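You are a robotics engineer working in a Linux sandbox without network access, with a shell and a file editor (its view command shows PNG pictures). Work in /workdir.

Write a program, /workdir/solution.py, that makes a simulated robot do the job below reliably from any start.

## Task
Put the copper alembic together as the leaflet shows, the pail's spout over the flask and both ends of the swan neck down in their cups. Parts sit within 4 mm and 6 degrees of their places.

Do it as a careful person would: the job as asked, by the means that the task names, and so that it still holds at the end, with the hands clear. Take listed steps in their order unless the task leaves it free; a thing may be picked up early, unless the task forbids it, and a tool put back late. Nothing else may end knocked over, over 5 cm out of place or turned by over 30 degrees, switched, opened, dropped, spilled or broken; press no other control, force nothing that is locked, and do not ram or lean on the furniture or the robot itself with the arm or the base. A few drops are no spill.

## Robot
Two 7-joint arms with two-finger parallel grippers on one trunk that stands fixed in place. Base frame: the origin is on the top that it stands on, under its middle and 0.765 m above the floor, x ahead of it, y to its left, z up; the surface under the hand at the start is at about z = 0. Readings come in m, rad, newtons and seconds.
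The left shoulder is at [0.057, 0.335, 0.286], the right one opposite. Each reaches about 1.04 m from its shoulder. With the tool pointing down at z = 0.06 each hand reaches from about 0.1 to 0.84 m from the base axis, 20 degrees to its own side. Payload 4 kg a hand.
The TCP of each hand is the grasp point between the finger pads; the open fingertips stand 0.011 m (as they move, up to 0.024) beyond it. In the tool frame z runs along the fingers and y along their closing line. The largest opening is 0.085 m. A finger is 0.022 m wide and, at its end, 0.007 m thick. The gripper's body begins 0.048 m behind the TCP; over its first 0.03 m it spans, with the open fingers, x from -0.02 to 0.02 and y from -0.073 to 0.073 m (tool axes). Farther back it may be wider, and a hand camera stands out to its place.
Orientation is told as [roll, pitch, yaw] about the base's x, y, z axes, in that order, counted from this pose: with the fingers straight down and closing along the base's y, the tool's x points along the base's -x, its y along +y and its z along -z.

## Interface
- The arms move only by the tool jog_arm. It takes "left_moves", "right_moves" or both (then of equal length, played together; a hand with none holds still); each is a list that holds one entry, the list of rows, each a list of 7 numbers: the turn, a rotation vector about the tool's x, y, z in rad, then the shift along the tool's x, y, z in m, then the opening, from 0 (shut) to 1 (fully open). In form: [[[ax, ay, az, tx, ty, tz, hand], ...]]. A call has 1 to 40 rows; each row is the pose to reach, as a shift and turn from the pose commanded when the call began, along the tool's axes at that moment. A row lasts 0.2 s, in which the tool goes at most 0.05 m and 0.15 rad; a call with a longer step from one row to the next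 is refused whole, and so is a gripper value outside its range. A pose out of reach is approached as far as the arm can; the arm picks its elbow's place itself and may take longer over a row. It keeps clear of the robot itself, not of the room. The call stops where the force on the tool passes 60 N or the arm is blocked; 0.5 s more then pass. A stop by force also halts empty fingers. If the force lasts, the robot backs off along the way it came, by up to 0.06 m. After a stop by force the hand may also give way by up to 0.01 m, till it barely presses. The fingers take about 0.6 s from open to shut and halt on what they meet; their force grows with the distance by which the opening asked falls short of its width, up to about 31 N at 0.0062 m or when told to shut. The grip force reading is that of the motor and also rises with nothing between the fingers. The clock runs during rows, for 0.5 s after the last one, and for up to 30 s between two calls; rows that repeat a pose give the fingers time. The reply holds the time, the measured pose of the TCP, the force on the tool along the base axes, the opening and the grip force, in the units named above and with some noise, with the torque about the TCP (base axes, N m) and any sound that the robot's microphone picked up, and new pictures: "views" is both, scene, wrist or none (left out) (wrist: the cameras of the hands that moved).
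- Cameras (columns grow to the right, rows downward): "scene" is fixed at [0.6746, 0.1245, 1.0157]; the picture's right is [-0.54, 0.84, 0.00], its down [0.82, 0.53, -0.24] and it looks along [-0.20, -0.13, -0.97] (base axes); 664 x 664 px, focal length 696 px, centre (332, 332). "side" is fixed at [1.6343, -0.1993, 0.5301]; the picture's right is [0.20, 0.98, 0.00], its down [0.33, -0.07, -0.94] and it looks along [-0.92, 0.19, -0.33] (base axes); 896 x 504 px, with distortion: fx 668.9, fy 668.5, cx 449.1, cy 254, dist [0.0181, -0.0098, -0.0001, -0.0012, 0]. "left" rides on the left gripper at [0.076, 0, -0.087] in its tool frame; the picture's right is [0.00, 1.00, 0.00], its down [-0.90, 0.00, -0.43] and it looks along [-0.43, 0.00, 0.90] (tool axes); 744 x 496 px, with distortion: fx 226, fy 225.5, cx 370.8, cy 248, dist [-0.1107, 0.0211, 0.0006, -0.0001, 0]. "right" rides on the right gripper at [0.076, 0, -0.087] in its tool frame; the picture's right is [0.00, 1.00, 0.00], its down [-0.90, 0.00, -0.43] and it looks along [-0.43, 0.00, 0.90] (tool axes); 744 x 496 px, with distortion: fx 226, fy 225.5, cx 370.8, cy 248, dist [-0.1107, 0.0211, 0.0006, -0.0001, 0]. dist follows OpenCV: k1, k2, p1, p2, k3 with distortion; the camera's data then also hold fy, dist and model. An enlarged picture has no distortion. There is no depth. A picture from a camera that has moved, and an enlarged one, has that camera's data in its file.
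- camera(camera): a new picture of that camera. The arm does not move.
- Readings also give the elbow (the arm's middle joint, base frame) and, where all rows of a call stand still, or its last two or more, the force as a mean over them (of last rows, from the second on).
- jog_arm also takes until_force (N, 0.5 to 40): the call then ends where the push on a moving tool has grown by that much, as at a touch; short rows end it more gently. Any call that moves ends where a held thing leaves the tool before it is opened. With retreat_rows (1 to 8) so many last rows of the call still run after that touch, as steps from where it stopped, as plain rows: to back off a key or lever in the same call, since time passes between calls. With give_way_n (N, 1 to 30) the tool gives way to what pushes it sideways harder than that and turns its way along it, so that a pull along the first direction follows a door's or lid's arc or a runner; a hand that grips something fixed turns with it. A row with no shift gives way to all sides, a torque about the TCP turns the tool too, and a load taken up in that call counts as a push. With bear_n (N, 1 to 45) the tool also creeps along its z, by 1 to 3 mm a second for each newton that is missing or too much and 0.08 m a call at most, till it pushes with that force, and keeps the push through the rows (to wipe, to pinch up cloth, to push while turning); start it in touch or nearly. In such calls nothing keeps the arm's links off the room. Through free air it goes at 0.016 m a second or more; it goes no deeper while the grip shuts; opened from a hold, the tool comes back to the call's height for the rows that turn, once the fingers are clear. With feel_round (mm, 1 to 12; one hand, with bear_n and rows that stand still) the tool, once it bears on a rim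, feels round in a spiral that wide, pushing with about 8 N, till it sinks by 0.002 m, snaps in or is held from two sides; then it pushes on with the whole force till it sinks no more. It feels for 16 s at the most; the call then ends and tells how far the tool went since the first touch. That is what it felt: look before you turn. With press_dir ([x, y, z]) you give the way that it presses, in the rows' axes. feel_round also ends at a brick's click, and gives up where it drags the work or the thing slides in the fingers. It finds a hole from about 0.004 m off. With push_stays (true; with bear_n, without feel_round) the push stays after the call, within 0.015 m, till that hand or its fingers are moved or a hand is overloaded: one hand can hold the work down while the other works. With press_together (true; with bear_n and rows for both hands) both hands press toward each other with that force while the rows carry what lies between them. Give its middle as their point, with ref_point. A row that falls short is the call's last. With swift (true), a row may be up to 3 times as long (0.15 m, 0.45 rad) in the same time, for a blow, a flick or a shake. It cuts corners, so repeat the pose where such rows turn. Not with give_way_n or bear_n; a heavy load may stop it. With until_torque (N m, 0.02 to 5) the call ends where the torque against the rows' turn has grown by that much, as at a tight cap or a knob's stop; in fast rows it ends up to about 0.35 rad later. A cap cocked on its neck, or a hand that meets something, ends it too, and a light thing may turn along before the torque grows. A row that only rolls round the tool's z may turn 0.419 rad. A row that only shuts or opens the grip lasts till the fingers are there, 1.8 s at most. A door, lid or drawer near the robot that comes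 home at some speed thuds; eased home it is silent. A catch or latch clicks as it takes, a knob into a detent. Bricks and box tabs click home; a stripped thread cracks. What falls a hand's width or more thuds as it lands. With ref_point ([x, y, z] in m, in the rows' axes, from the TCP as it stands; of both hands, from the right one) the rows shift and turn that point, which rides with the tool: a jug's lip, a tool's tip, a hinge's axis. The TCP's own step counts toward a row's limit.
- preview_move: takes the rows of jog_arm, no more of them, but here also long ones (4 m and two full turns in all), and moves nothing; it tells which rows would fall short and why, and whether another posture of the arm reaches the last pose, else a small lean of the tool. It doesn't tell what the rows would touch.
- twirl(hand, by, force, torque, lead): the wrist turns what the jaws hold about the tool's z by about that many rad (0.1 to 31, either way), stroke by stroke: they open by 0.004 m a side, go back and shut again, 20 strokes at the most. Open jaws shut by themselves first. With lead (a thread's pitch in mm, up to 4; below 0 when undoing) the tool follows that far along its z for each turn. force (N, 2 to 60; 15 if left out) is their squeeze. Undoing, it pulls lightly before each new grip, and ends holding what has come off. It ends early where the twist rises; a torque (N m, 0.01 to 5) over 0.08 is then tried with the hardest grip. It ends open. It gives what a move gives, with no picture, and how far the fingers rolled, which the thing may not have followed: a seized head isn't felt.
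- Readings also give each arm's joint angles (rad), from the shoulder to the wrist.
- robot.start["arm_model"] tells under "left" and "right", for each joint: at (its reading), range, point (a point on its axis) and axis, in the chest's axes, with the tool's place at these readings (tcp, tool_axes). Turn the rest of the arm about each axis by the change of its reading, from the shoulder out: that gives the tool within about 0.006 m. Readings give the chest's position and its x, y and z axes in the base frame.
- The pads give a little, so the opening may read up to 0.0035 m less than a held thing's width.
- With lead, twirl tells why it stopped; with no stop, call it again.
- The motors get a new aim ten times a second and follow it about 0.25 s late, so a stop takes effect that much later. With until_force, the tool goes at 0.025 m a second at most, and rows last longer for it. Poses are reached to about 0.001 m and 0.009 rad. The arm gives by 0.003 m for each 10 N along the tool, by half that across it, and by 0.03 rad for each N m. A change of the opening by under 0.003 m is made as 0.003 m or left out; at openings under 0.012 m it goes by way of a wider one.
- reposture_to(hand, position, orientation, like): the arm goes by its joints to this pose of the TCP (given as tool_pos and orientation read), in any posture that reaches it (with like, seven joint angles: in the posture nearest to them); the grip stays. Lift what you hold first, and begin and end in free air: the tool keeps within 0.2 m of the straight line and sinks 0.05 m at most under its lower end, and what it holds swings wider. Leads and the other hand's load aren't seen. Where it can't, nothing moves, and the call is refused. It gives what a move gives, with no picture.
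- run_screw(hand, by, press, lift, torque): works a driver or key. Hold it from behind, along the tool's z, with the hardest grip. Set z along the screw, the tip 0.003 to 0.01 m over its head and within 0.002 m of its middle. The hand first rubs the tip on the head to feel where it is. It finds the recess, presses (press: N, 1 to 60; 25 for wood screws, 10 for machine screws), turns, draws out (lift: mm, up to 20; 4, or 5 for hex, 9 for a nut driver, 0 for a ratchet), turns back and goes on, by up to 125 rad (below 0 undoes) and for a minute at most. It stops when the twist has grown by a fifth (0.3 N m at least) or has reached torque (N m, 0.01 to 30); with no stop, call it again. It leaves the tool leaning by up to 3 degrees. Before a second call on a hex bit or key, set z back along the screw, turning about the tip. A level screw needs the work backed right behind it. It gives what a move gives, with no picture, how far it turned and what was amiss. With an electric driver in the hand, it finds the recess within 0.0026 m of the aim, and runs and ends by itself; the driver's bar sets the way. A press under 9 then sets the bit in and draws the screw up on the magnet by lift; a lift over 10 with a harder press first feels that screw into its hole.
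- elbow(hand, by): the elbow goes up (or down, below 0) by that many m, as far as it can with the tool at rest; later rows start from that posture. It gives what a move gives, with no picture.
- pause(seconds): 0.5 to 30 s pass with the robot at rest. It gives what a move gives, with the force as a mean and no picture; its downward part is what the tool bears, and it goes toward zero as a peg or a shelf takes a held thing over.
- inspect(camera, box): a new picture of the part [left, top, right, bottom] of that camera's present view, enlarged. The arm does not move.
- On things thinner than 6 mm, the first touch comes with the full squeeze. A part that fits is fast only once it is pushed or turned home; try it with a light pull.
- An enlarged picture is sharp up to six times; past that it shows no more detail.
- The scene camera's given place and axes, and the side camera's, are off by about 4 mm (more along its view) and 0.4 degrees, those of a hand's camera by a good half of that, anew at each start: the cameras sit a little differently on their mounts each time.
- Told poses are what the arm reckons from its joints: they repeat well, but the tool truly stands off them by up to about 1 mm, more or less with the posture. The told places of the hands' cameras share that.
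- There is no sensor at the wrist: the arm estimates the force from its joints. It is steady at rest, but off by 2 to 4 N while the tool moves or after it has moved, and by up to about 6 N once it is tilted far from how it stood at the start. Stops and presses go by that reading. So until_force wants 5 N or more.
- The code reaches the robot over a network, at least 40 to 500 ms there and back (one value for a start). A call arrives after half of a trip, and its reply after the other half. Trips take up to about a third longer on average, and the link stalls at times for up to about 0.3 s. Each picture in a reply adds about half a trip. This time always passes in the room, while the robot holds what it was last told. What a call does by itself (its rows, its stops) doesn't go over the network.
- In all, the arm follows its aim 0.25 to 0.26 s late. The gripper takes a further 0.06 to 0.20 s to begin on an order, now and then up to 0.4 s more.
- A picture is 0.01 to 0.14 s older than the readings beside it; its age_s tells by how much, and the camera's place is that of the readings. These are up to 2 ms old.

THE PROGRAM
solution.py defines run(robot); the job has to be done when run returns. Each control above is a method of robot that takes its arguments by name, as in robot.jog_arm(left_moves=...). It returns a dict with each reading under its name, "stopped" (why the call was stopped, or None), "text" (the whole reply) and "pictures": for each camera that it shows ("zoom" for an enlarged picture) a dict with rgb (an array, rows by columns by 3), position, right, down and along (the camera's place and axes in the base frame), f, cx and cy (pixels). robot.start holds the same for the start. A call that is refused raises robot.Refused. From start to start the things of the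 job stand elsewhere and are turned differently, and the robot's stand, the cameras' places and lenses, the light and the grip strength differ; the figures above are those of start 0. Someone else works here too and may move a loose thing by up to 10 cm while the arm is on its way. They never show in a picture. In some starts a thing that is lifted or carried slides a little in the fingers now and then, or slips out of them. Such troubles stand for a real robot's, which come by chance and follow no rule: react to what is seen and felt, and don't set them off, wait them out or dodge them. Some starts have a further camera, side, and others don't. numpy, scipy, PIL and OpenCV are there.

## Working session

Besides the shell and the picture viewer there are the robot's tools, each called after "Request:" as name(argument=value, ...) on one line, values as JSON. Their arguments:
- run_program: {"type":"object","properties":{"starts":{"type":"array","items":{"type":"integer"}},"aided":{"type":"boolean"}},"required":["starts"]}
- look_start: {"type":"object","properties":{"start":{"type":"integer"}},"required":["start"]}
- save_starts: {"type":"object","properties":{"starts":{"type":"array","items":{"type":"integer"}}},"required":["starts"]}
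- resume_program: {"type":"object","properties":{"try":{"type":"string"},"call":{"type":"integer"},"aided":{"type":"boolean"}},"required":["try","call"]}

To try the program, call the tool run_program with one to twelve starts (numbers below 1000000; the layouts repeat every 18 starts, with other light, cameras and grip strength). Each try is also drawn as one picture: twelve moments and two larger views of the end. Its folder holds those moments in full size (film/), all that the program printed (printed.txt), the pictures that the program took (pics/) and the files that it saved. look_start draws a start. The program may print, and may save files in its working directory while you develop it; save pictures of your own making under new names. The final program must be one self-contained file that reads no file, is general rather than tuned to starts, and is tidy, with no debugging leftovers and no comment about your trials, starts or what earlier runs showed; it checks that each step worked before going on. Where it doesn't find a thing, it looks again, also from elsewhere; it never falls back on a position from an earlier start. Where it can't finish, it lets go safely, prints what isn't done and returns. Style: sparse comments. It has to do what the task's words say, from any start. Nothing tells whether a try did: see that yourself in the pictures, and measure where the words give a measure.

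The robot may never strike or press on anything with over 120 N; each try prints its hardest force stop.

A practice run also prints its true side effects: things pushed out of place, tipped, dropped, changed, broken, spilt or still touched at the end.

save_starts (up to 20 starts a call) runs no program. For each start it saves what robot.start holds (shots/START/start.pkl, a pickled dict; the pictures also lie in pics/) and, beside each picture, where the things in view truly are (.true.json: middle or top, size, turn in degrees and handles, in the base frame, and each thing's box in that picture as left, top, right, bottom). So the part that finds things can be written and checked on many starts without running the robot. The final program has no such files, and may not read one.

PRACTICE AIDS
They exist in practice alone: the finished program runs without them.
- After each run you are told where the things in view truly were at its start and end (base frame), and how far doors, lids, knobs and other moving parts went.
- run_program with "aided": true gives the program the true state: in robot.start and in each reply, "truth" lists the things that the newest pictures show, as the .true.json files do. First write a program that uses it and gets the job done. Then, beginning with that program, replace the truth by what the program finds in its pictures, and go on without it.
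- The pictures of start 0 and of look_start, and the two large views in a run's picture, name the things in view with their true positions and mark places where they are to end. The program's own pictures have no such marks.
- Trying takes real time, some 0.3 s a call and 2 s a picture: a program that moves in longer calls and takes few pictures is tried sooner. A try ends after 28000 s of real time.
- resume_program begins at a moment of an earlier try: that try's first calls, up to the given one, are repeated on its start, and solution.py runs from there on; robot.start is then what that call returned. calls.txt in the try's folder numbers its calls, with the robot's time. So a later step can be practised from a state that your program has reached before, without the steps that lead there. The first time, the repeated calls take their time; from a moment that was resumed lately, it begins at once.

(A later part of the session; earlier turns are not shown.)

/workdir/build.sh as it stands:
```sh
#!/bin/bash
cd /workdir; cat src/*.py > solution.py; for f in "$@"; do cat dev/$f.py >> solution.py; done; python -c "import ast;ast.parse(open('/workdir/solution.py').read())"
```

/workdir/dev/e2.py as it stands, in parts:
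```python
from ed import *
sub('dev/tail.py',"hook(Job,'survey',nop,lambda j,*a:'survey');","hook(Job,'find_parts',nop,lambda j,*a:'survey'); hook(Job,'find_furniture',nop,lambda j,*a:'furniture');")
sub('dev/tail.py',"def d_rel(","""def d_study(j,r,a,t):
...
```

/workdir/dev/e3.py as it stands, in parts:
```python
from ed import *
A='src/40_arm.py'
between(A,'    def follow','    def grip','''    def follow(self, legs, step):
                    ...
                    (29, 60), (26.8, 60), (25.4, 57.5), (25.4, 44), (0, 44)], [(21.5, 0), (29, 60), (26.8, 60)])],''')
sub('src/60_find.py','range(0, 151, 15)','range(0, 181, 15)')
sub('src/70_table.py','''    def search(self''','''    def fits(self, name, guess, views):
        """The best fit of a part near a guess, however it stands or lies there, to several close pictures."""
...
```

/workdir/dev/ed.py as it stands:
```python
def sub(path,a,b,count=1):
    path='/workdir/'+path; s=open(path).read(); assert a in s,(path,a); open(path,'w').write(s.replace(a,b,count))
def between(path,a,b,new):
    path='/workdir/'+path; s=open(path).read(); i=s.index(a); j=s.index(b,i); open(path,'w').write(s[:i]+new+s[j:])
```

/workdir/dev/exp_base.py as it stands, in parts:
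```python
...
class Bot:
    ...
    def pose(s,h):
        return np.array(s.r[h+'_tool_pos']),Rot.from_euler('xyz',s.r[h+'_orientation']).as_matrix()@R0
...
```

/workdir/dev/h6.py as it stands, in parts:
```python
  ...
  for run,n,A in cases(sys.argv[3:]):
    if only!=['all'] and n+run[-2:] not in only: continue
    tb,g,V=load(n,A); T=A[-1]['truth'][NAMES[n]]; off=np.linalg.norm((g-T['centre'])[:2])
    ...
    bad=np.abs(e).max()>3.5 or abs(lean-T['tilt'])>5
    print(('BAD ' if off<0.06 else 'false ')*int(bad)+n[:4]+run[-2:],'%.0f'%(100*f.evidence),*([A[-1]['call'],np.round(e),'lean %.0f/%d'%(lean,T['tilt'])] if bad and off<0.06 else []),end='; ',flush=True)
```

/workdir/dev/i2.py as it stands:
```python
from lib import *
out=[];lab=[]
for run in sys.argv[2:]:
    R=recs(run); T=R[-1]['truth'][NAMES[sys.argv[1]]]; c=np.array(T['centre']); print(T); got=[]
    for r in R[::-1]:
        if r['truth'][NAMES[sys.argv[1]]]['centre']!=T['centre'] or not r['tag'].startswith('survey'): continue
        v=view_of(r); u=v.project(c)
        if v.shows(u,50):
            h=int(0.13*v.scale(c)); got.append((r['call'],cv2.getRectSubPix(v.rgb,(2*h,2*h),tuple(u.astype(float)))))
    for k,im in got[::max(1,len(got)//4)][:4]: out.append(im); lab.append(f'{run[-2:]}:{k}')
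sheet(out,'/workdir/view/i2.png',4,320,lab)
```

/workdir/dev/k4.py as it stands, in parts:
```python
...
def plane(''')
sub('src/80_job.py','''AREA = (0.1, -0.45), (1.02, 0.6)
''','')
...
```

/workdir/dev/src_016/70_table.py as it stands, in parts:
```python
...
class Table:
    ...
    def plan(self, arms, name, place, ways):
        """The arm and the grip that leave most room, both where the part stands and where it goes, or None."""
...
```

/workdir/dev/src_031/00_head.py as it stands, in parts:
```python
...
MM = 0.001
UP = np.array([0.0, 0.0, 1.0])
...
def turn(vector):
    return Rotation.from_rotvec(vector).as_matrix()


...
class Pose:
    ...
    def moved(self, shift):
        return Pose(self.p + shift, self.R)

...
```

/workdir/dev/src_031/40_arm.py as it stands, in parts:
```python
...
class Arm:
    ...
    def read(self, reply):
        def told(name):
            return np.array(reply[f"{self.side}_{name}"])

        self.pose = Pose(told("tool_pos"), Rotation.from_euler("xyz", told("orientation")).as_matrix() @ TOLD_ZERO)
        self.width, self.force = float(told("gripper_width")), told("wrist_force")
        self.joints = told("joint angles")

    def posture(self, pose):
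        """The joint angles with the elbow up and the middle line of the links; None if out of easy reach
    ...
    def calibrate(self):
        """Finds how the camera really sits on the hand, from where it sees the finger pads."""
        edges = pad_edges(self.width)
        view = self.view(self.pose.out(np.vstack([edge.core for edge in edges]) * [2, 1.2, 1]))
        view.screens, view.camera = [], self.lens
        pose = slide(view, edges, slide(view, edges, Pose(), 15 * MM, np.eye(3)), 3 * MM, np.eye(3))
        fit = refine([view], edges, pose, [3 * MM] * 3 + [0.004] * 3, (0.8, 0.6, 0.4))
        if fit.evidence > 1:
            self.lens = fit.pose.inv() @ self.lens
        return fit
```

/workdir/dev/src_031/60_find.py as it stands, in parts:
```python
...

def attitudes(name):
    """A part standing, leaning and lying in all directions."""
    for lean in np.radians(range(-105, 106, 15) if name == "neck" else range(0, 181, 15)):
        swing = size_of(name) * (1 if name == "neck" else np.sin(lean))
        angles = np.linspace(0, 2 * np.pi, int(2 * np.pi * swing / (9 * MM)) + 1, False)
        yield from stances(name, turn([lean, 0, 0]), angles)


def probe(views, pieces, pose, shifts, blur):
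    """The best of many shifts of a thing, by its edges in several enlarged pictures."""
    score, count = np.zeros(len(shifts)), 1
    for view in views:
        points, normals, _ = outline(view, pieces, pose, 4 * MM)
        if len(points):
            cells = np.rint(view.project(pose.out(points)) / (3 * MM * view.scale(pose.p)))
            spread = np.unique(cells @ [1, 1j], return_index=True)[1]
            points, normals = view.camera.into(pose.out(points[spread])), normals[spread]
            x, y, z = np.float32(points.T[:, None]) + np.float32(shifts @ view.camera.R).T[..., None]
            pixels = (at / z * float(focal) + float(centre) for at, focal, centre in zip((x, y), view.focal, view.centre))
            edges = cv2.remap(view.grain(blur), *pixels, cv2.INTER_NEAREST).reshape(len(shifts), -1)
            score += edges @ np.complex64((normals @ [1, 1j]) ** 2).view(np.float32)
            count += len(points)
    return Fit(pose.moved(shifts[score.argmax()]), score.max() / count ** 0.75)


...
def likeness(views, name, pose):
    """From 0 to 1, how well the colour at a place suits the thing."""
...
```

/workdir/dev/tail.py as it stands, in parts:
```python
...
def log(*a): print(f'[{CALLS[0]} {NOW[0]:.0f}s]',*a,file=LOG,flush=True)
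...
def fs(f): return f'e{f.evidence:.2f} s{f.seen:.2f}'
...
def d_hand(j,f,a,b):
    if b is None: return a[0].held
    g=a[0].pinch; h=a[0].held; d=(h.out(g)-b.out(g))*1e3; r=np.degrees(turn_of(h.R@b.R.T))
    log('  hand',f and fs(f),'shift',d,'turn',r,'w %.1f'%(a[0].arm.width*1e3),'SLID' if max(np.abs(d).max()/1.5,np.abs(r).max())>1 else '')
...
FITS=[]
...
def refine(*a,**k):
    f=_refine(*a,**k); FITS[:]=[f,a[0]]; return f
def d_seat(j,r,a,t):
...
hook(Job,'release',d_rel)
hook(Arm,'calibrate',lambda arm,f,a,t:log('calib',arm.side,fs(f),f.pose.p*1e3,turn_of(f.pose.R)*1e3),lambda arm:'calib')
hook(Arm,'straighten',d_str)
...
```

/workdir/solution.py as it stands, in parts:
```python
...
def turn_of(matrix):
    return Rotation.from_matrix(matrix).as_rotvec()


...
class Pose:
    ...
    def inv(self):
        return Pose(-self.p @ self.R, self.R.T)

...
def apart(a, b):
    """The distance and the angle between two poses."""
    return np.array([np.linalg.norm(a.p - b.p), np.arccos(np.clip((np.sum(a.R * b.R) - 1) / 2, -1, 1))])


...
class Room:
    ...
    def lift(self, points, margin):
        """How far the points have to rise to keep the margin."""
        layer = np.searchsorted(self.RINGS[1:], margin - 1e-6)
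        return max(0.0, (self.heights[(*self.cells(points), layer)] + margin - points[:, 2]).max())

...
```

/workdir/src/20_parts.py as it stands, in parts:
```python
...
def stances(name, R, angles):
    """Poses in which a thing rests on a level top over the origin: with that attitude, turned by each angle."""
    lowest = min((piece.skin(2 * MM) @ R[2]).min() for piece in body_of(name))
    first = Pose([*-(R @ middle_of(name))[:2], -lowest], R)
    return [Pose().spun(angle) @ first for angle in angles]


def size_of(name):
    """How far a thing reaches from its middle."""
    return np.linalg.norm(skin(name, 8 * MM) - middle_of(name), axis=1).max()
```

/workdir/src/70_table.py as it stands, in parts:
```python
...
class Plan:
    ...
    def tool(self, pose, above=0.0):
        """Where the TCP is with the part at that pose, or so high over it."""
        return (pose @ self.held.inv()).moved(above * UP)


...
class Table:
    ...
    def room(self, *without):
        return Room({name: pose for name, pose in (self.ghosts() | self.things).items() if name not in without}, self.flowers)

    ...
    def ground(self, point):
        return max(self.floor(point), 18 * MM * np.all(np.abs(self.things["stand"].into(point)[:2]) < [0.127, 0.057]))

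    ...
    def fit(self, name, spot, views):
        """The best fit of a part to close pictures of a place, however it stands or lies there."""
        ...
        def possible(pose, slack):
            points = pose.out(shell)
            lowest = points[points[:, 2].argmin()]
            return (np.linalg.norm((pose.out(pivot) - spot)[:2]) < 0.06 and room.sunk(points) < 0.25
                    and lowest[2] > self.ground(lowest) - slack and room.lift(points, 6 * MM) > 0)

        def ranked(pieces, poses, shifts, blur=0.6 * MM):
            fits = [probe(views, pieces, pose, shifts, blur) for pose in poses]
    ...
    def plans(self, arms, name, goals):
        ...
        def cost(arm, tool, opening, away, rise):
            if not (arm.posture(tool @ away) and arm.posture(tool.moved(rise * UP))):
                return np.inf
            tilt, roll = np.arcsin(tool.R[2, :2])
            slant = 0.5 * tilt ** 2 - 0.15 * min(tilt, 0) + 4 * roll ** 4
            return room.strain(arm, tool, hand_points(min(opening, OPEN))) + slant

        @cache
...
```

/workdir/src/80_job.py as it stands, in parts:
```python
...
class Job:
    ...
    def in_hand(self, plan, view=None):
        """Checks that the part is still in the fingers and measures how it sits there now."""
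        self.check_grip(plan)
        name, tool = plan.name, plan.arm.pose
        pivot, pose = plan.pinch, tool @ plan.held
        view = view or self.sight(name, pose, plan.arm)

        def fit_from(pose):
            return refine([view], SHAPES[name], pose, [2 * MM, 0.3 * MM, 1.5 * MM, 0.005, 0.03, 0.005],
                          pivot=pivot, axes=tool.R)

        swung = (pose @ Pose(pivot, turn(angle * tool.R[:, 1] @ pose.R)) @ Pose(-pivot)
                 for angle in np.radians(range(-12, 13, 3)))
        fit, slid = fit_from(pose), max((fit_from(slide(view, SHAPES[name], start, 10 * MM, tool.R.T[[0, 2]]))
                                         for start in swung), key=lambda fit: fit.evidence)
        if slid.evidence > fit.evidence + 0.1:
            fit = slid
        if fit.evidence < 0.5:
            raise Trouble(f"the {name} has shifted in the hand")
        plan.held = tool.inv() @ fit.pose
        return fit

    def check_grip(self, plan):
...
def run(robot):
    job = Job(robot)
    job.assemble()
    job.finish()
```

Request:
run_program(starts=[82,83,84,85], aided=true)

```text
start 82: the program ran to its end; ended at 2972 s after 927 calls; force stops 0; side effects: none; picture: runs/032_start82/film.png
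truly, at the start (base frame, m): alembic stand middle [0.511, -0.04, 0.049], turned 135.0 degrees; spirit burner middle [0.675, 0.021, 0.02], turned -97.0 degrees; onion helmet middle [0.679, -0.151, 0.042], turned 134.0 degrees; iron brazier ring middle [0.822, -0.026, 0.037], turned 134.0 degrees; lavender column middle [0.74, -0.238, 0.038], turned 134.0 degrees; copper boiler middle [0.821, -0.166, 0.052], turned 134.0 degrees; swan neck middle [0.345, 0.141, 0.075], turned 134.0 degrees; brass sieve middle [0.873, -0.093, 0.023], turned -38.0 degrees; cooling coil middle [0.329, 0.286, 0.061], turned -68.0 degrees; cooling pail middle [0.444, 0.345, 0.046], turned -96.0 degrees; blue glass flask middle [0.397, 0.158, 0.036], turned -2.0 degrees; alembic leaflet middle [0.344, -0.194, 0.133], turned 138.0 degrees; alembic part tray middle [0.414, 0.249, 0.043], turned 134.0 degrees; flower bunch middle [0.641, -0.456, 0.254], turned 45.0 degrees; flower jug middle [0.668, -0.458, 0.101], turned -5.0 degrees
truly, at the end (base frame, m): alembic stand middle [0.511, -0.04, 0.049], turned 135.0 degrees; spirit burner middle [0.559, -0.088, 0.038], turned -98.0 degrees; onion helmet middle [0.559, -0.087, 0.229], turned 134.0 degrees; iron brazier ring middle [0.559, -0.087, 0.047], turned -165.0 degrees; lavender column middle [0.559, -0.087, 0.175], turned 119.0 degrees; copper boiler middle [0.559, -0.087, 0.111], turned 149.0 degrees; swan neck middle [0.393, 0.096, 0.049], turned 146.0 degrees; brass sieve middle [0.559, -0.087, 0.148], turned -68.0 degrees; cooling coil middle [0.48, -0.009, 0.147], turned 137.0 degrees; cooling pail middle [0.468, 0.003, 0.13], turned 135.0 degrees; blue glass flask middle [0.439, 0.032, 0.046], turned 57.0 degrees; alembic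 leaflet middle [0.344, -0.194, 0.133], turned 138.0 degrees; alembic part tray middle [0.414, 0.249, 0.043], turned 134.0 degrees; flower bunch middle [0.641, -0.456, 0.254], turned 45.0 degrees
drop
Setback: the neck is not to be seen.
Setback: the neck is not to be seen.
Setback: the neck is not to be seen.
Setback: the neck is not to be seen.
Setback: the neck is not to be seen.
Not in place: neck.

start 83: the program ran to its end; ended at 1609 s after 648 calls; force stops 0; side effects: none; picture: runs/032_start83/film.png
truly, at the start (base frame, m): alembic stand middle [0.472, 0.052, 0.049], turned 135.0 degrees; spirit burner middle [0.703, 0.141, 0.02], turned -158.0 degrees; onion helmet middle [0.652, -0.051, 0.042], turned 134.0 degrees; iron brazier ring middle [0.868, 0.015, 0.037], turned 153.0 degrees; lavender column middle [0.713, -0.138, 0.038], turned 134.0 degrees; copper boiler middle [0.795, -0.065, 0.052], turned 134.0 degrees; swan neck middle [0.31, 0.247, 0.075], turned 134.0 degrees; brass sieve middle [0.638, 0.069, 0.015], turned 102.0 degrees; cooling coil middle [0.369, 0.274, 0.061], turned 87.0 degrees; cooling pail middle [0.428, 0.394, 0.046], turned 75.0 degrees; blue glass flask middle [0.27, 0.382, 0.036], turned -98.0 degrees; alembic leaflet middle [0.323, -0.094, 0.133], turned 141.0 degrees; alembic part tray middle [0.379, 0.355, 0.043], turned 134.0 degrees; flower bunch middle [0.606, -0.35, 0.254], turned 45.0 degrees
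truly, at the end (base frame, m): alembic stand middle [0.472, 0.052, 0.049], turned 135.0 degrees; spirit burner middle [0.52, 0.005, 0.038], turned -158.0 degrees; onion helmet middle [0.521, 0.004, 0.229], turned 135.0 degrees; iron brazier ring middle [0.521, 0.004, 0.047], turned 75.0 degrees; lavender column middle [0.522, 0.004, 0.175], turned 149.0 degrees; copper boiler middle [0.521, 0.004, 0.111], turned -165.0 degrees; swan neck middle [0.482, 0.043, 0.251], turned 136.0 degrees; brass sieve middle [0.521, 0.005, 0.148], turned 88.0 degrees; cooling coil middle [0.441, 0.083, 0.147], turned 136.0 degrees; cooling pail middle [0.429, 0.094, 0.13], turned 136.0 degrees; blue glass flask middle [0.399, 0.123, 0.046], turned -38.0 degrees; flower bunch middle [0.606, -0.35, 0.254], turned 45.0 degrees; alembic leaflet middle [0.323, -0.094, 0.133], turned 141.0 degrees
truly, parts that move: giftbox right inner wall turns from 90 (shut) to 0 (open) degrees: 0 at the start, 0 to 0 on the way, 0 at the end
drop
drop
Setback: the neck does not go in.
EXC .believe(name, fit, 7 * MM)
    ~~~~~~~~~~~~^^^^^^^^^^^^^^^^^^^
  File "solution.py", line 1824, in g
    try: r=f(self,*a,**k)
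           ~^^^^^^^^^^^^^
  File "solution.py", line 1502, in believe
    raise Trouble(f"the {name} is not where it was")
<run_path>.Trouble: the neck is not where it was

start 84: the program ran to its end; ended at 2784 s after 1008 calls; force stops 0; side effects: none; picture: runs/032_start84/film.png
truly, at the start (base frame, m): alembic stand middle [0.473, 0.058, 0.049], turned 133.0 degrees; spirit burner middle [0.84, 0.019, 0.028], turned -102.0 degrees; onion helmet middle [0.648, -0.061, 0.042], turned 134.0 degrees; iron brazier ring middle [0.674, 0.14, 0.029], turned -69.0 degrees; lavender column middle [0.708, -0.149, 0.038], turned 134.0 degrees; copper boiler middle [0.79, -0.077, 0.052], turned 134.0 degrees; swan neck middle [0.31, 0.247, 0.075], turned 134.0 degrees; brass sieve middle [0.753, 0.06, 0.023], turned -2.0 degrees; cooling coil middle [0.458, 0.333, 0.061], turned -51.0 degrees; cooling pail middle [0.406, 0.475, 0.046], turned 138.0 degrees; blue glass flask middle [0.342, 0.305, 0.036], turned 96.0 degrees; alembic leaflet middle [0.291, -0.113, 0.133], turned 125.0 degrees; alembic part tray middle [0.379, 0.355, 0.043], turned 134.0 degrees; flower bunch middle [0.606, -0.35, 0.254], turned 45.0 degrees; flower jug middle [0.633, -0.352, 0.101], turned -5.0 degrees
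truly, at the end (base frame, m): alembic stand middle [0.473, 0.058, 0.049], turned 133.0 degrees; spirit burner middle [0.52, 0.008, 0.038], turned -29.0 degrees; onion helmet middle [0.521, 0.01, 0.229], turned 147.0 degrees; iron brazier ring middle [0.52, 0.009, 0.047], turned -46.0 degrees; lavender column middle [0.521, 0.009, 0.175], turned 177.0 degrees; copper boiler middle [0.521, 0.009, 0.111], turned -168.0 degrees; swan neck middle [0.424, 0.113, 0.025], turned -12.0 degrees; brass sieve middle [0.521, 0.009, 0.148], turned -18.0 degrees; cooling coil middle [0.442, 0.09, 0.147], turned 136.0 degrees; cooling pail middle [0.431, 0.101, 0.13], turned 135.0 degrees; blue glass flask middle [0.403, 0.133, 0.046], turned 17.0 degrees; flower bunch middle [0.606, -0.35, 0.254], turned 45.0 degrees; alembic leaflet middle [0.291, -0.113, 0.133], turned 125.0 degrees; alembic part tray middle [0.379, 0.355, 0.043], turned 134.0 degrees
drop
drop
drop
drop
Setback: there is no room to handle the neck.
Setback: there is no room to handle the neck.
Setback: the neck is not where it was.
Setback: there is no room to handle the neck.
Setback: there is no room to handle the neck.
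Not in place: neck.

start 85: the program ran to its end; ended at 3434 s after 1144 calls; force stops 0; side effects: none; picture: runs/032_start85/film.png
truly, at the start (base frame, m): alembic stand middle [0.486, 0.072, 0.049], turned 135.0 degrees; spirit burner middle [0.867, -0.009, 0.028], turned 134.0 degrees; onion helmet middle [0.643, -0.057, 0.042], turned 134.0 degrees; iron brazier ring middle [0.787, 0.067, 0.037], turned 134.0 degrees; lavender column middle [0.703, -0.145, 0.038], turned 134.0 degrees; copper boiler middle [0.786, -0.073, 0.052], turned 134.0 degrees; swan neck middle [0.31, 0.247, 0.075], turned 134.0 degrees; brass sieve middle [0.719, 0.175, 0.015], turned -87.0 degrees; cooling coil middle [0.483, 0.339, 0.061], turned 145.0 degrees; cooling pail middle [0.419, 0.427, 0.046], turned -155.0 degrees; blue glass flask middle [0.325, 0.366, 0.036], turned -166.0 degrees; flower bunch middle [0.606, -0.35, 0.254], turned 45.0 degrees; alembic part tray middle [0.379, 0.355, 0.043], turned 134.0 degrees; flower jug middle [0.633, -0.352, 0.101], turned -5.0 degrees; teapot lid middle [0.711, -0.69, 0.146], turned 45.0 degrees
truly, at the end (base frame, m): alembic stand middle [0.486, 0.072, 0.049], turned 135.0 degrees; spirit burner middle [0.534, 0.025, 0.038], turned 74.0 degrees; onion helmet middle [0.534, 0.023, 0.229], turned 134.0 degrees; iron brazier ring middle [0.534, 0.024, 0.047], turned 136.0 degrees; lavender column middle [0.533, 0.024, 0.175], turned 179.0 degrees; copper boiler middle [0.534, 0.024, 0.111], turned -166.0 degrees; swan neck middle [0.417, 0.156, 0.024], turned 32.0 degrees; brass sieve middle [0.533, 0.024, 0.148], turned -87.0 degrees; cooling coil middle [0.643, 0.19, 0.026], turned 71.0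 degrees; cooling pail middle [0.413, 0.336, 0.046], turned 134.0 degrees; blue glass flask middle [0.441, 0.12, 0.035], turned -117.0 degrees; flower bunch middle [0.606, -0.35, 0.254], turned 45.0 degrees; alembic leaflet middle [0.327, -0.061, 0.133], turned 135.0 degrees; alembic part tray middle [0.379, 0.355, 0.043], turned 134.0 degrees
Setback: the brazier is not where it was.
drop
drop
Setback: the flask is not where it was.
Setback: the hand met something by the flask.
Setback: the flask is not to be seen.
Setback: the flask is not to be seen.
Setback: the hand met something by the flask.
Not in place: flask, pail, coil, neck.
```

```bash
cd /workdir && ./build.sh; for r in runs/032_*; do cp -al $r dev/data/; echo == $r; awk '/DROP neck/{f=1} f' $r/log.txt | grep "DROP\|TROUBLE\|STUDY\|FALLEN\|sits neck\|EXC" | cut -c1-135 | head -30; done
```

```text
== runs/032_start82
[305 674s] DROP neck 0.14 [0.393, 0.096, 0.049] 33
[351 807s] STUDY neck e0.43 at [395.  71.  60.] lean 26 guess off 16 | truth err [  2. -25.  11.] tilt 33 cpu 77
[369 879s] STUDY neck e0.48 at [451. 358.  18.] lean 99 guess off 49 | truth err [ 58. 262. -31.] tilt 33 cpu 71
[386 949s] STUDY neck e0.52 at [575. -60.  55.] lean 64 guess off 44 | truth err [ 182. -156.    6.] tilt 33 cpu 49
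[425 1088s] TROUBLE in mount : the neck is not to be seen
[481 1279s] STUDY neck e0.42 at [376.  98.  64.] lean 4 guess off 30 | truth err [-17.   2.  15.] tilt 33 cpu 68
[499 1352s] STUDY neck e0.15 at [455. 405.  66.] lean 4 guess off 4 | truth err [ 62. 309.  17.] tilt 33 cpu 75
[516 1422s] STUDY neck e0.52 at [572. -59.  58.] lean 63 guess off 41 | truth err [ 179. -155.    9.] tilt 33 cpu 61
[554 1560s] TROUBLE in mount : the neck is not to be seen
[655 1907s] STUDY neck e0.47 at [390.  89.  64.] lean 7 guess off 19 | truth err [-3. -7. 15.] tilt 33 cpu 84
[673 1979s] STUDY neck e0.43 at [446. 363.  17.] lean 99 guess off 46 | truth err [ 53. 267. -32.] tilt 33 cpu 68
[690 2049s] STUDY neck e0.46 at [574. -53.  48.] lean 65 guess off 39 | truth err [ 181. -149.   -1.] tilt 33 cpu 49
[690 2049s] TROUBLE in mount : the neck is not to be seen
[762 2304s] STUDY neck e0.46 at [375.  97.  64.] lean 6 guess off 32 | truth err [-18.   1.  15.] tilt 33 cpu 70
[780 2377s] STUDY neck e0.14 at [455. 402.  65.] lean 2 guess off 5 | truth err [ 62. 306.  16.] tilt 33 cpu 63
[797 2446s] STUDY neck e0.55 at [572. -58.  58.] lean 63 guess off 40 | truth err [ 179. -154.    9.] tilt 33 cpu 42
[810 2499s] TROUBLE in mount : the neck is not to be seen
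[850 2651s] STUDY neck e0.44 at [386.  91.  79.] lean 1 guess off 21 | truth err [-7. -5. 30.] tilt 33 cpu 83
[868 2724s] STUDY neck e0.16 at [461. 401.  67.] lean 2 guess off 5 | truth err [ 68. 305.  18.] tilt 33 cpu 82
[885 2794s] STUDY neck e0.48 at [576. -54.  48.] lean 65 guess off 41 | truth err [ 183. -150.   -1.] tilt 33 cpu 50
[923 2932s] TROUBLE in mount : the neck is not to be seen
== runs/032_start83
[338 692s] DROP neck 0.43 [0.471, 0.201, 0.018] 98
[387 822s] STUDY neck e1.05 at [470. 201.  18.] lean 98 guess off 2 | truth err [-1.  0. -0.] tilt 98 cpu 77
[403 888s] STUDY neck e1.06 at [470. 201.  18.] lean 98 guess off 0 | truth err [-1.  0. -0.] tilt 98 cpu 78
[403 888s] PLAN neck left [503. 155.  33.] w10 head 43->-42 tilt -8->24 FALLEN cpu 1.8
[434 970s]   sits neck True e1.08 s0.88 off [ 1.1  1.3 -2.5] lean 1.2 vs truth [ 0.2  1.4 -1.5] yaw 0 [0.189, 0.314]
[444 989s] DROP neck 0.47 [0.414, 0.148, 0.022] 88
[491 1118s] STUDY neck e1.06 at [413. 147.  22.] lean 87 guess off 2 | truth err [-1. -1. -0.] tilt 88 cpu 62
[505 1181s] STUDY neck e1.06 at [413. 147.  21.] lean 87 guess off 0 | truth err [-1. -1. -1.] tilt 88 cpu 62
[505 1181s] PLAN neck left [437. 199.  40.] w10 head -17->-41 tilt -0->21 FALLEN cpu 1.4
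[535 1259s] TROUBLE in put : the neck does not go in
[582 1395s] STUDY neck e0.99 at [426. 149.  14.] lean 94 guess off 4 | truth err [ 0. -1. -0.] tilt 95 cpu 73
[596 1459s] STUDY neck e1.00 at [426. 148.  13.] lean 94 guess off 0 | truth err [-0. -2. -1.] tilt 95 cpu 81
[596 1459s] SHIFT neck left [458. 196.  33.] w10 head -5->-5 tilt 10->10 FALLEN cpu 5.7 [583. 172.   0.] lean 94
[621 1535s] STUDY neck e0.98 at [584. 173.   5.] lean 94 guess off 1 | truth err [-0. -1. -3.] tilt 93 cpu 86
[621 1535s] PLAN neck left [526. 185.  25.] w10 head -119->-132 tilt 55->-39 FALLEN cpu 0.3
[644 1601s]   sits neck True e1.01 s0.69 off [-0.9 -1.3 -1.8] lean 0.1 vs truth [-1.4 -1.8 -0.8] yaw -1 [0.189, 0.314]
[648 1609s] TROUBLE in believe : the neck is not where it was
== runs/032_start84
[313 611s] DROP neck 0.26 [0.375, 0.226, 0.021] 89
[351 712s] STUDY neck e1.04 at [375. 228.  21.] lean 88 guess off 1 | truth err [-0.  2. -0.] tilt 89 cpu 79
[367 780s] STUDY neck e0.99 at [375. 227.  21.] lean 88 guess off 0 | truth err [ 0.  1. -0.] tilt 89 cpu 76
[367 780s] SHIFT neck left [399. 185.  43.] w10 head -14->76 tilt -10->-10 FALLEN cpu 4.1 [365. 301.   8.] lean 88
[401 879s] STUDY neck e1.25 at [367. 302.  16.] lean 94 guess off 2 | truth err [-1.  0.  1.] tilt 93 cpu 77
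[401 879s] PLAN neck left [378. 248.  35.] w10 head 13->-138 tilt -45->49 FALLEN cpu 0.5
[428 957s]   sits neck True e0.94 s0.91 off [-0.4 -0.7 -1.3] lean 0.6 vs truth [ 0.  -0.8 -0.3] yaw 2 [0.189, 0.314]
[440 980s] DROP neck 0.36 [0.327, 0.214, 0.014] 84
[475 1072s] STUDY neck e1.13 at [327. 215.  15.] lean 84 guess off 5 | truth err [0. 1. 1.] tilt 84 cpu 61
[492 1140s] STUDY neck e1.12 at [327. 215.  14.] lean 84 guess off 0 | truth err [0. 1. 0.] tilt 84 cpu 65
[492 1140s] PLAN neck left [297. 165.  33.] w10 head -22->-66 tilt -5->61 FALLEN cpu 1.0
[528 1225s]   sits neck True e1.26 s0.91 off [ 0.   0.  -1.4] lean 0.4 vs truth [ 1.2  0.3 -0.4] yaw -0 [0.189, 0.314]
[540 1245s] DROP neck 0.71 [0.394, 0.221, 0.029] 122
[577 1347s] STUDY neck e0.78 at [392. 224.  25.] lean 116 guess off 3 | truth err [-2.  3. -4.] tilt 122 cpu 84
[593 1414s] STUDY neck e1.13 at [394. 222.  30.] lean 122 guess off 3 | truth err [-0.  1.  1.] tilt 122 cpu 84
[593 1414s] SHIFT neck left [434. 268.  50.] w10 head -69->-69 tilt -15->-15 FALLEN cpu 28.4 [365. 301.   8.] lean 122
[624 1505s] STUDY neck e1.10 at [361. 308.  13.] lean 94 guess off 9 | truth err [ 0.  1. -2.] tilt 93 cpu 72
[624 1505s] SHIFT neck left [411. 335.  37.] w10 head -69->-69 tilt -20->-20 FALLEN cpu 1.5 [345. 361.   8.] lean 94
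[657 1594s] STUDY neck e1.06 at [346. 362.  16.] lean 93 guess off 1 | truth err [1. 1. 1.] tilt 93 cpu 68
[657 1594s] SHIFT neck left [362. 316.  37.] w10 head 46->46 tilt -25->-25 FALLEN cpu 2.8 [405. 381.   8.] lean 93
[689 1686s] STUDY neck e1.14 at [406. 380.  16.] lean 93 guess off 1 | truth err [0. 1. 1.] tilt 93 cpu 81
[689 1686s] PLAN neck right [458. 377.  35.] w10 head -90->24 tilt -45->43 FALLEN cpu 1.2
[726 1785s]   sits neck True e1.07 s0.96 off [ 0.4 -1.7 -0.7] lean 0.6 vs truth [ 0.4 -2.1  0.3] yaw -0 [0.189, 0.314]
[740 1813s] DROP neck 0.49 [0.424, 0.113, 0.025] 93
[777 1910s] STUDY neck e1.05 at [424. 112.  26.] lean 92 guess off 28 | truth err [-0. -1.  1.] tilt 93 cpu 52
[793 1974s] STUDY neck e0.87 at [424. 112.  27.] lean 92 guess off 0 | truth err [-0. -1.  2.] tilt 93 cpu 57
[793 1974s] TROUBLE in detour : there is no room to handle the neck
[829 2105s] STUDY neck e1.05 at [424. 112.  27.] lean 92 guess off 27 | truth err [-0. -1.  2.] tilt 93 cpu 56
[846 2170s] STUDY neck e0.84 at [424. 112.  27.] lean 93 guess off 0 | truth err [-0. -1.  2.] tilt 93 cpu 46
[846 2170s] TROUBLE in detour : there is no room to handle the neck
== runs/032_start85
[358 803s] DROP neck 0.39 [0.272, 0.147, 0.007] 93
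[404 937s] STUDY neck e1.01 at [271. 146.   7.] lean 93 guess off 3 | truth err [-1. -1. -0.] tilt 93 cpu 70
[426 1021s] STUDY neck e1.02 at [271. 145.   7.] lean 93 guess off 0 | truth err [-1. -2. -0.] tilt 93 cpu 66
[426 1021s] PLAN neck left [225. 183.  27.] w10 head 32->45 tilt -45->48 FALLEN cpu 0.4
[449 1096s]   sits neck True e1.06 s0.63 off [-0.4 -0.5 -1.9] lean 0.5 vs truth [-0.3  0.7 -0.9] yaw 0 [0.189, 0.314]
[461 1120s] DROP neck 0.47 [0.417, 0.156, 0.024] 92
[507 1246s] STUDY flask e0.66 at [382. 174.  23.] lean 139 guess off 35 | truth err [-59.  54. -12.] tilt 104 cpu 11
[507 1246s] STUDY neck e0.98 at [417. 155.  24.] lean 95 guess off 4 | truth err [-0. -1. -0.] tilt 92 cpu 59
[521 1307s] STUDY flask e0.70 at [382. 174.  27.] lean 106 guess off 43 | truth err [-59.  54.  -8.] tilt 104 cpu 13
[562 1406s] STUDY flask e0.80 at [378. 175.  28.] lean 149 guess off 5 | truth err [-63.  55.  -7.] tilt 104 cpu 14
[562 1406s] SHIFT flask left [362. 166.  62.] w36 head -89->1 tilt -9->-9 FALLEN cpu 83.3 [264. 344.   8.] lean 149
[566 1446s] TROUBLE in believe : the flask is not where it was
[593 1534s] STUDY flask e0.67 at [380. 174.  29.] lean 146 guess off 39 | truth err [-61.  54.  -6.] tilt 104 cpu 12
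[593 1534s] STUDY coil e0.00 at [401. 152.  37.] lean 103 guess off 13 | truth err [-163.  -72.  -16.] tilt 0 cpu 45
[593 1534s] STUDY neck e1.01 at [417. 156.  23.] lean 96 guess off 3 | truth err [-0. -0. -1.] tilt 92 cpu 76
[608 1600s] STUDY flask e0.89 at [567. 219.  28.] lean 151 guess off 12 | truth err [126.  99.  -7.] tilt 104 cpu 10
[608 1600s] STUDY coil e0.85 at [564. 225.  53.] lean 0 guess off 5 | truth err [-0.  1.  0.] tilt 0 cpu 40
[623 1664s] STUDY coil e0.00 at [385. 162.  35.] lean 54 guess off 38 | truth err [-179.  -62.  -18.] tilt 0 cpu 48
[642 1741s] STUDY coil e0.00 at [474. 515.  31.] lean 84 guess off 40 | truth err [-90. 291. -22.] tilt 0 cpu 37
[659 1812s] STUDY coil e0.63 at [424. 333.  60.] lean 164 guess off 44 | truth err [-140.  109.    7.] tilt 0 cpu 50
[691 1930s] STUDY coil e0.27 at [150. 291.  26.] lean 89 guess off 14 | truth err [-414.   67.  -27.] tilt 0 cpu 48
[746 2091s] STUDY flask e0.96 at [566. 219.  34.] lean 150 guess off 1 | truth err [125.  99.  -1.] tilt 104 cpu 11
[746 2091s] SHIFT flask left [561. 219.  55.] w36 head -46->89 tilt -0->-0 FALLEN cpu 70.6 [564. 224.   0.] lean 150
[752 2133s] TROUBLE in take : the hand met something by the flask
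[780 2219s] STUDY flask e0.69 at [381. 174.  23.] lean 132 guess off 39 | truth err [-60.  54. -12.] tilt 104 cpu 10
[780 2219s] STUDY coil e0.00 at [375. 167.  31.] lean 12 guess off 43 | truth err [-189.  -57.  -22.] tilt 0 cpu 40
[780 2219s] STUDY neck e0.96 at [416. 154.  24.] lean 92 guess off 4 | truth err [-1. -2.  0.] tilt 92 cpu 62
[831 2371s] STUDY flask e0.47 at [471. 492.  31.] lean 138 guess off 25 | truth err [ 30. 372.  -4.] tilt 104 cpu 10
[848 2422s] STUDY flask e0.47 at [411. 377.  23.] lean 107 guess off 29 | truth err [-30. 257. -12.] tilt 104 cpu 10
[863 2468s] STUDY flask e0.28 at [533. 219.  27.] lean 2 guess off 1 | truth err [92. 99. -8.] tilt 104 cpu 6
```

```bash
cd /workdir/dev && python i2.py neck 032_start82 032_start84 032_start85 >/dev/null; awk '/^\[505 /{f=1} /^\[537 /{f=0} /^\[64[5-9] /{f=1} f' ../runs/032_start83/log.txt | grep -v straighten | cut -c1-150 | head -32
```

```text
[505 1181s] STUDY neck e1.06 at [413. 147.  21.] lean 87 guess off 0 | truth err [-1. -1. -1.] tilt 88 cpu 62
[505 1181s] PLAN neck left [437. 199.  40.] w10 head -17->-41 tilt -0->21 FALLEN cpu 1.4
[507 1217s]   see take neck : neck e0.95 s1.00 shift [-1.1  0.1  0. ] vs truth [-39.4 -50.   10.1] yaw -1
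[509 1222s]   guarded True err [-0.3  0.2 -0.2] F [-1.8  0.7  2.5] lag [ 0.5  0.  -0.2]
[510 1222s]   see take neck : neck e0.85 s0.70 shift [-1.2  0.5  0. ] vs truth [-40.6 -49.5  10.1] yaw -1
[515 1232s]   hand e0.88 s0.65 shift [-0.1  0.2  0.6] turn [-0.1  0.3  0.1] w 10.4 
[515 1232s]   see put neck : coil e1.33 s1.00 shift [ 1.9 -1.1  0. ] vs truth [ 0. -1.  1.] yaw -2
[515 1232s]   see put neck : helmet e1.36 s1.00 shift [ 0.3  0.2 -0. ] vs truth [-0.3 -0.2 -0. ] yaw -135
[518 1236s]   hand e0.87 s0.66 shift [-0.   0.1 -0.2] turn [-0.   0.3 -0.1] w 10.4 
[520 1239s]    !! jog_arm stopped in row 6 (left hand): the force on the tool changed by as much as was asked; the commanded pose now lies on the row'
[520 1239s]   guarded False err [0.7 0.1 7.5] F [-1.4  0.7 -2.2] lag [-0.3  0.1  0. ]
[521 1239s]   hand e0.79 s0.69 shift [-0.6  0.   6.3] turn [-0.  -6.4  0. ] w 10.4 SLID
[523 1244s]   guarded True err [1.3 0.1 5.3] F [-1.4  1.6  8.8] lag [0.4 0.3 3.3]
[524 1244s]   hand e0.88 s0.62 shift [  1.3   0.1 -10. ] turn [-0.1  6.3  0.1] w 10.4 SLID
[528 1248s]   hand e0.78 s0.80 shift [ 0.2 -0.1  9.2] turn [-0.1 -8.1 -0.1] w 10.4 SLID
[528 1248s]   see put neck : coil e1.24 s1.00 shift [-0.6 -0.1  0. ] vs truth [ 0.4 -0.1  1. ] yaw -2
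[528 1248s]   see put neck : helmet e1.41 s1.00 shift [-0.1  0.2 -0. ] vs truth [-0.4 -0.  -0. ] yaw -135
[531 1252s]   hand e0.91 s0.63 shift [ 1.1  0.  -9.5] turn [-0.   8.4 -0. ] w 10.4 SLID
[533 1256s]   guarded True err [0.6 0.2 2.7] F [-4.3  1.1  3.5] lag [ 0.8 -0.4  0.4]
[534 1256s]   hand e0.77 s0.63 shift [-0.1  0.1 10.1] turn [-0.1 -8.7 -0.2] w 10.4 SLID
[535 1259s] TROUBLE in put : the neck does not go in
[539 1273s]   guarded True err [ 0.4 -0.1  0.9] F [-1.8  2.4  0.1] lag [0.8 0.2 0.4]
[544 1284s]   sits coil True e1.03 s0.69 off [ 1.4  0.8 -1.8] lean 0.1 vs truth [-0.5  0.9 -0.8] yaw -1 [0.094, 0.199]
[546 1288s]   sits flask True e1.56 s0.92 off [-0.7 -0.7  0.1] lean 0.2 vs truth [-0.7  0.4  0.1] yaw 98 [0.018, 0.074]
[548 1291s]   sits helmet True e1.43 s0.98 off [-0.6 -0.1 -0.6] lean 0.1 vs truth [-0.2 -0.5 -0.6] yaw -135 [0.195, 0.263]
[564 1323s] SEARCH 1.0 neck 76 MISS E118 cpu 26
[582 1395s] STUDY neck e0.99 at [426. 149.  14.] lean 94 guess off 4 | truth err [ 0. -1. -0.] tilt 95 cpu 73
[596 1459s] STUDY neck e1.00 at [426. 148.  13.] lean 94 guess off 0 | truth err [-0. -2. -1.] tilt 95 cpu 81
[596 1459s] PLAN neck none cpu 0.6
[596 1459s] DETOUR
[596 1459s] SHIFT neck left [458. 196.  33.] w10 head -5->-5 tilt 10->10 FALLEN cpu 5.7 [583. 172.   0.] lean 94
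[598 1495s]   see take neck : neck e1.05 s1.00 shift [-0.7  0.3 -0. ] vs truth [-31.8 -54.9  26.5] yaw -0
```

View /workdir/view/i2.png

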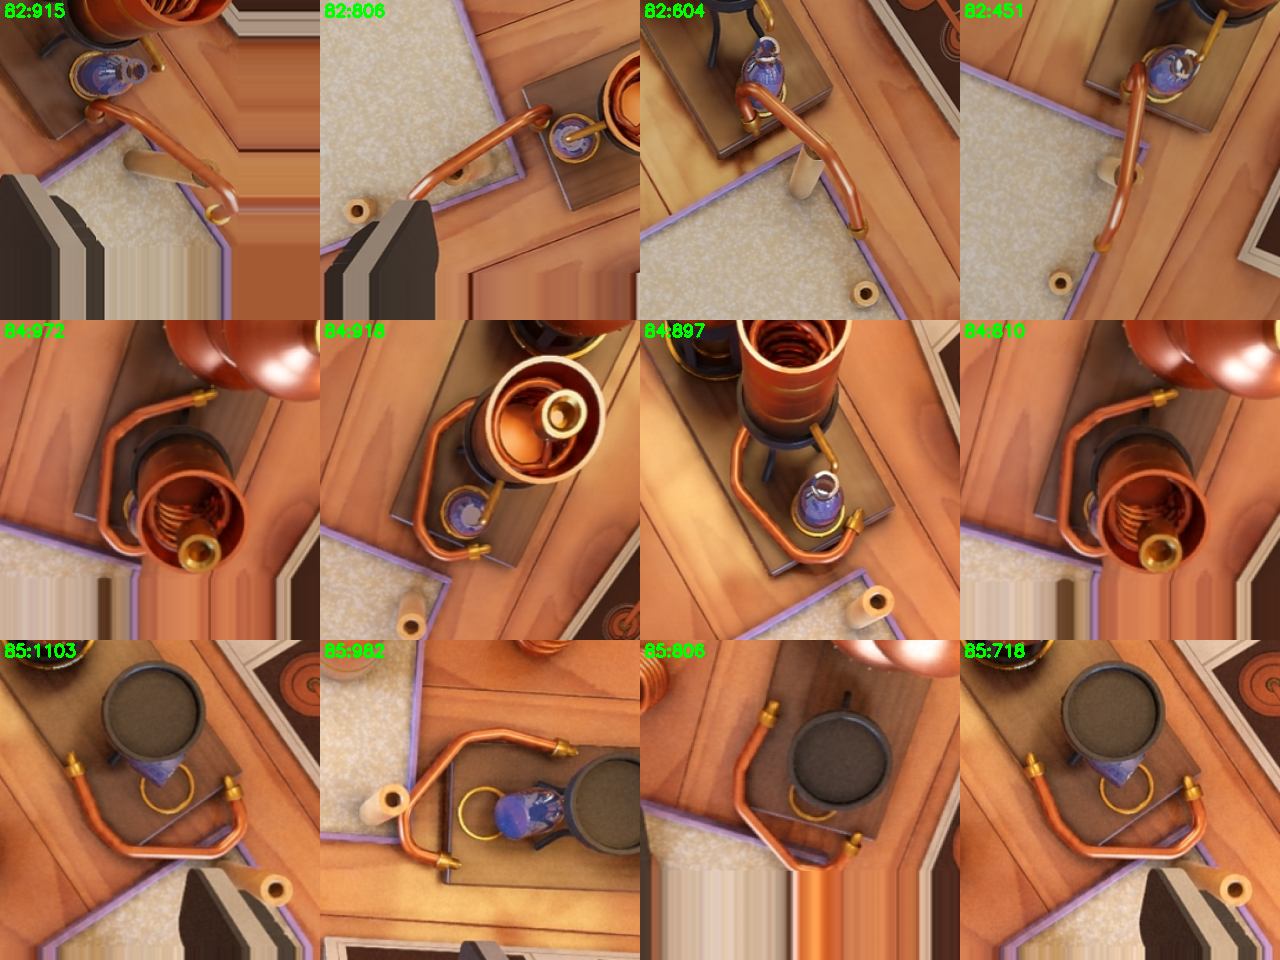

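```bash
cd /workdir/dev && python - <<'E'
from ed import *
between('src/60_find.py','def attitudes(name)','def probe','''def attitudes(name):
    """A part standing, leaning and lying in all directions. Off its rack, the neck rests on both its ends."""
    if name == "neck":
        ways = [np.eye(3)] + [turn([lean, 0, 0]) @ turn([0, -0.5, 0]) for lean in np.radians(range(-120, 121, 15))]
    else:
        ways = [turn([lean, 0, 0]) for lean in np.radians(range(0, 181, 15))]
    for R in ways:
        swing = size_of(name) * (1 if name == "neck" else R[2, 1])
        yield from stances(name, R, np.linspace(0, 2 * np.pi, int(2 * np.pi * swing / (9 * MM)) + 1, False))


''')
between('src/70_table.py','            if not (arm.posture(tool @ away) and','            slant = 0.5','''            tilt, roll = np.arcsin(tool.R[2, :2])
            if abs(roll) > 0.8 or not (arm.posture(tool @ away) and arm.posture(tool.moved(rise * UP))):
                return np.inf
''')
s=open('h6.py').read()
s=s.replace("if only!=['all'] and n+run[-2:] not in only: continue","if not (only==['all'] or only==['noneck'] and n!='neck' or n+run[-2:] in only or str(A[-1]['call']) in only): continue")
s=s.replace("'%.0f'%(100*f.evidence),","'%.0f/%.0f'%(100*f.evidence,100*likeness(V,n,f.pose)),")
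open('h6.py','w').write(s)
E
export OMP_NUM_THREADS=1; R="032_start85 031_start73 031_start80 031_start75 031_start81"; (python h6.py 0 noneck $R > /tmp/a.txt; python h6.py x 351,655 032_start82 >> /tmp/a.txt) & (python h6.py 1 noneck $R > /tmp/b.txt; python h6.py x 577,916 032_start84 031_start70 >> /tmp/b.txt); wait; cat /tmp/a.txt; echo; cat /tmp/b.txt
```

```text
Still running in the background as job /tmp/bash_jobs.1000/fe916ff4b1f6 (pid 5259).
```

```bash
cat /tmp/bash_jobs.1000/fe916ff4b1f6/stdout /tmp/bash_jobs.1000/fe916ff4b1f6/stderr | sed 's/false [a-z0-9]* [0-4]\?[0-9]\/[0-9]*; //g'
```

```text
BAD flas85 66/0 507 [-59.  54. -12.] lean 139/104; false flas85 80/0; false flas85 89/0; BAD flas85 69/0 780 [-60.  54. -12.] lean 132/104; BAD flas85 65/0 905 [-58.  55. -10.] lean 132/104; false flas85 56/0; BAD flas85 66/0 1011 [-58.  54.  -8.] lean 136/104; colu73 122/20; colu73 127/28; helm73 116/92; pail73 144/12; coil73 69/91; helm80 100/97; pail80 144/40; flas80 108/68; false flas80 68/0; flas80 97/70; coil80 81/64; pail80 132/90; coil80 89/93; colu75 83/22; colu75 142/43; helm75 115/77; pail75 139/9; boil81 131/51; siev81 150/81; siev81 138/97; neck82 116/81; neck82 114/76; 
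braz85 106/78; BAD flas85 70/0 521 [-59.  54.  -8.] lean 106/104; BAD flas85 67/0 593 [-61.  54.  -6.] lean 146/104; false coil85 63/0; false flas85 96/0; false flas85 57/0; false flas85 84/0; false flas85 95/0; colu73 126/23; helm73 97/93; helm73 110/95; helm73 110/83; flas73 106/89; flas73 113/84; pail73 144/10; coil73 80/88; helm80 118/87; flas80 127/94; false flas80 56/0; false flas80 63/0; flas80 101/74; flas80 128/31; flas80 130/38; pail80 144/20; colu75 93/20; colu75 123/9; helm75 117/78; flas75 114/96; coil75 84/81; boil81 131/50; siev81 150/75; neck84 111/60; neck70 106/82; 
```

```bash
cd /workdir/dev && python - <<'E'
from ed import *
sub('src/70_table.py','''                    and lowest[2] > self.ground(lowest) - slack and room.lift(points, 6 * MM) > 0)
''','''                    and lowest[2] > self.ground(lowest) - slack and room.lift(points, 6 * MM) > 0
                    and likeness(views, name, pose) > 0.01)
''')
sub('src/40_arm.py','''            self.lens = fit.pose.inv() @ self.lens
        return fit
''','''            self.lens = fit.pose.inv() @ self.lens
''')
sub('src/80_job.py','''        plan.held = tool.inv() @ fit.pose
        return fit
''','''        plan.held = tool.inv() @ fit.pose
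''')
sub('dev/tail.py',"lambda arm,f,a,t:log('calib',arm.side,fs(f),f.pose.p*1e3,turn_of(f.pose.R)*1e3)","lambda arm,f,a,t:log('calib',arm.side,fs(FITS[0]),FITS[0].pose.p*1e3,turn_of(FITS[0].pose.R)*1e3)")
sub('dev/tail.py',"    if b is None: return a[0].held\n","    if b is None: ALL.clear(); return a[0].held\n    f=min(ALL,key=lambda f:apart(f.pose,a[0].arm.pose@a[0].held)[0])\n")
sub('dev/tail.py',"FITS=[]\n","FITS=[]; ALL=[]\n")
sub('dev/tail.py',"FITS[:]=[f,a[0]];","FITS[:]=[f,a[0]]; ALL.append(f);")
E
cd .. && ./build.sh && awk 'length>120{print FILENAME":"FNR": "length}' src/*.py | tr '\n' ' '; python -m pyflakes solution.py 2>&1 | head
```

```text
src/10_shapes.py:98: 123 src/20_parts.py:48: 121 src/30_fit.py:55: 122 src/40_arm.py:144: 123 src/40_arm.py:184: 126 src/60_find.py:97: 122 src/60_find.py:119: 123 src/70_table.py:106: 126 src/70_table.py:157: 125 src/70_table.py:165: 125 src/70_table.py:235: 126 src/70_table.py:261: 123 src/70_table.py:306: 121 src/80_job.py:211: 123 src/80_job.py:287: 124 src/80_job.py:395: 121 
python3.13: No module named pyflakes
```

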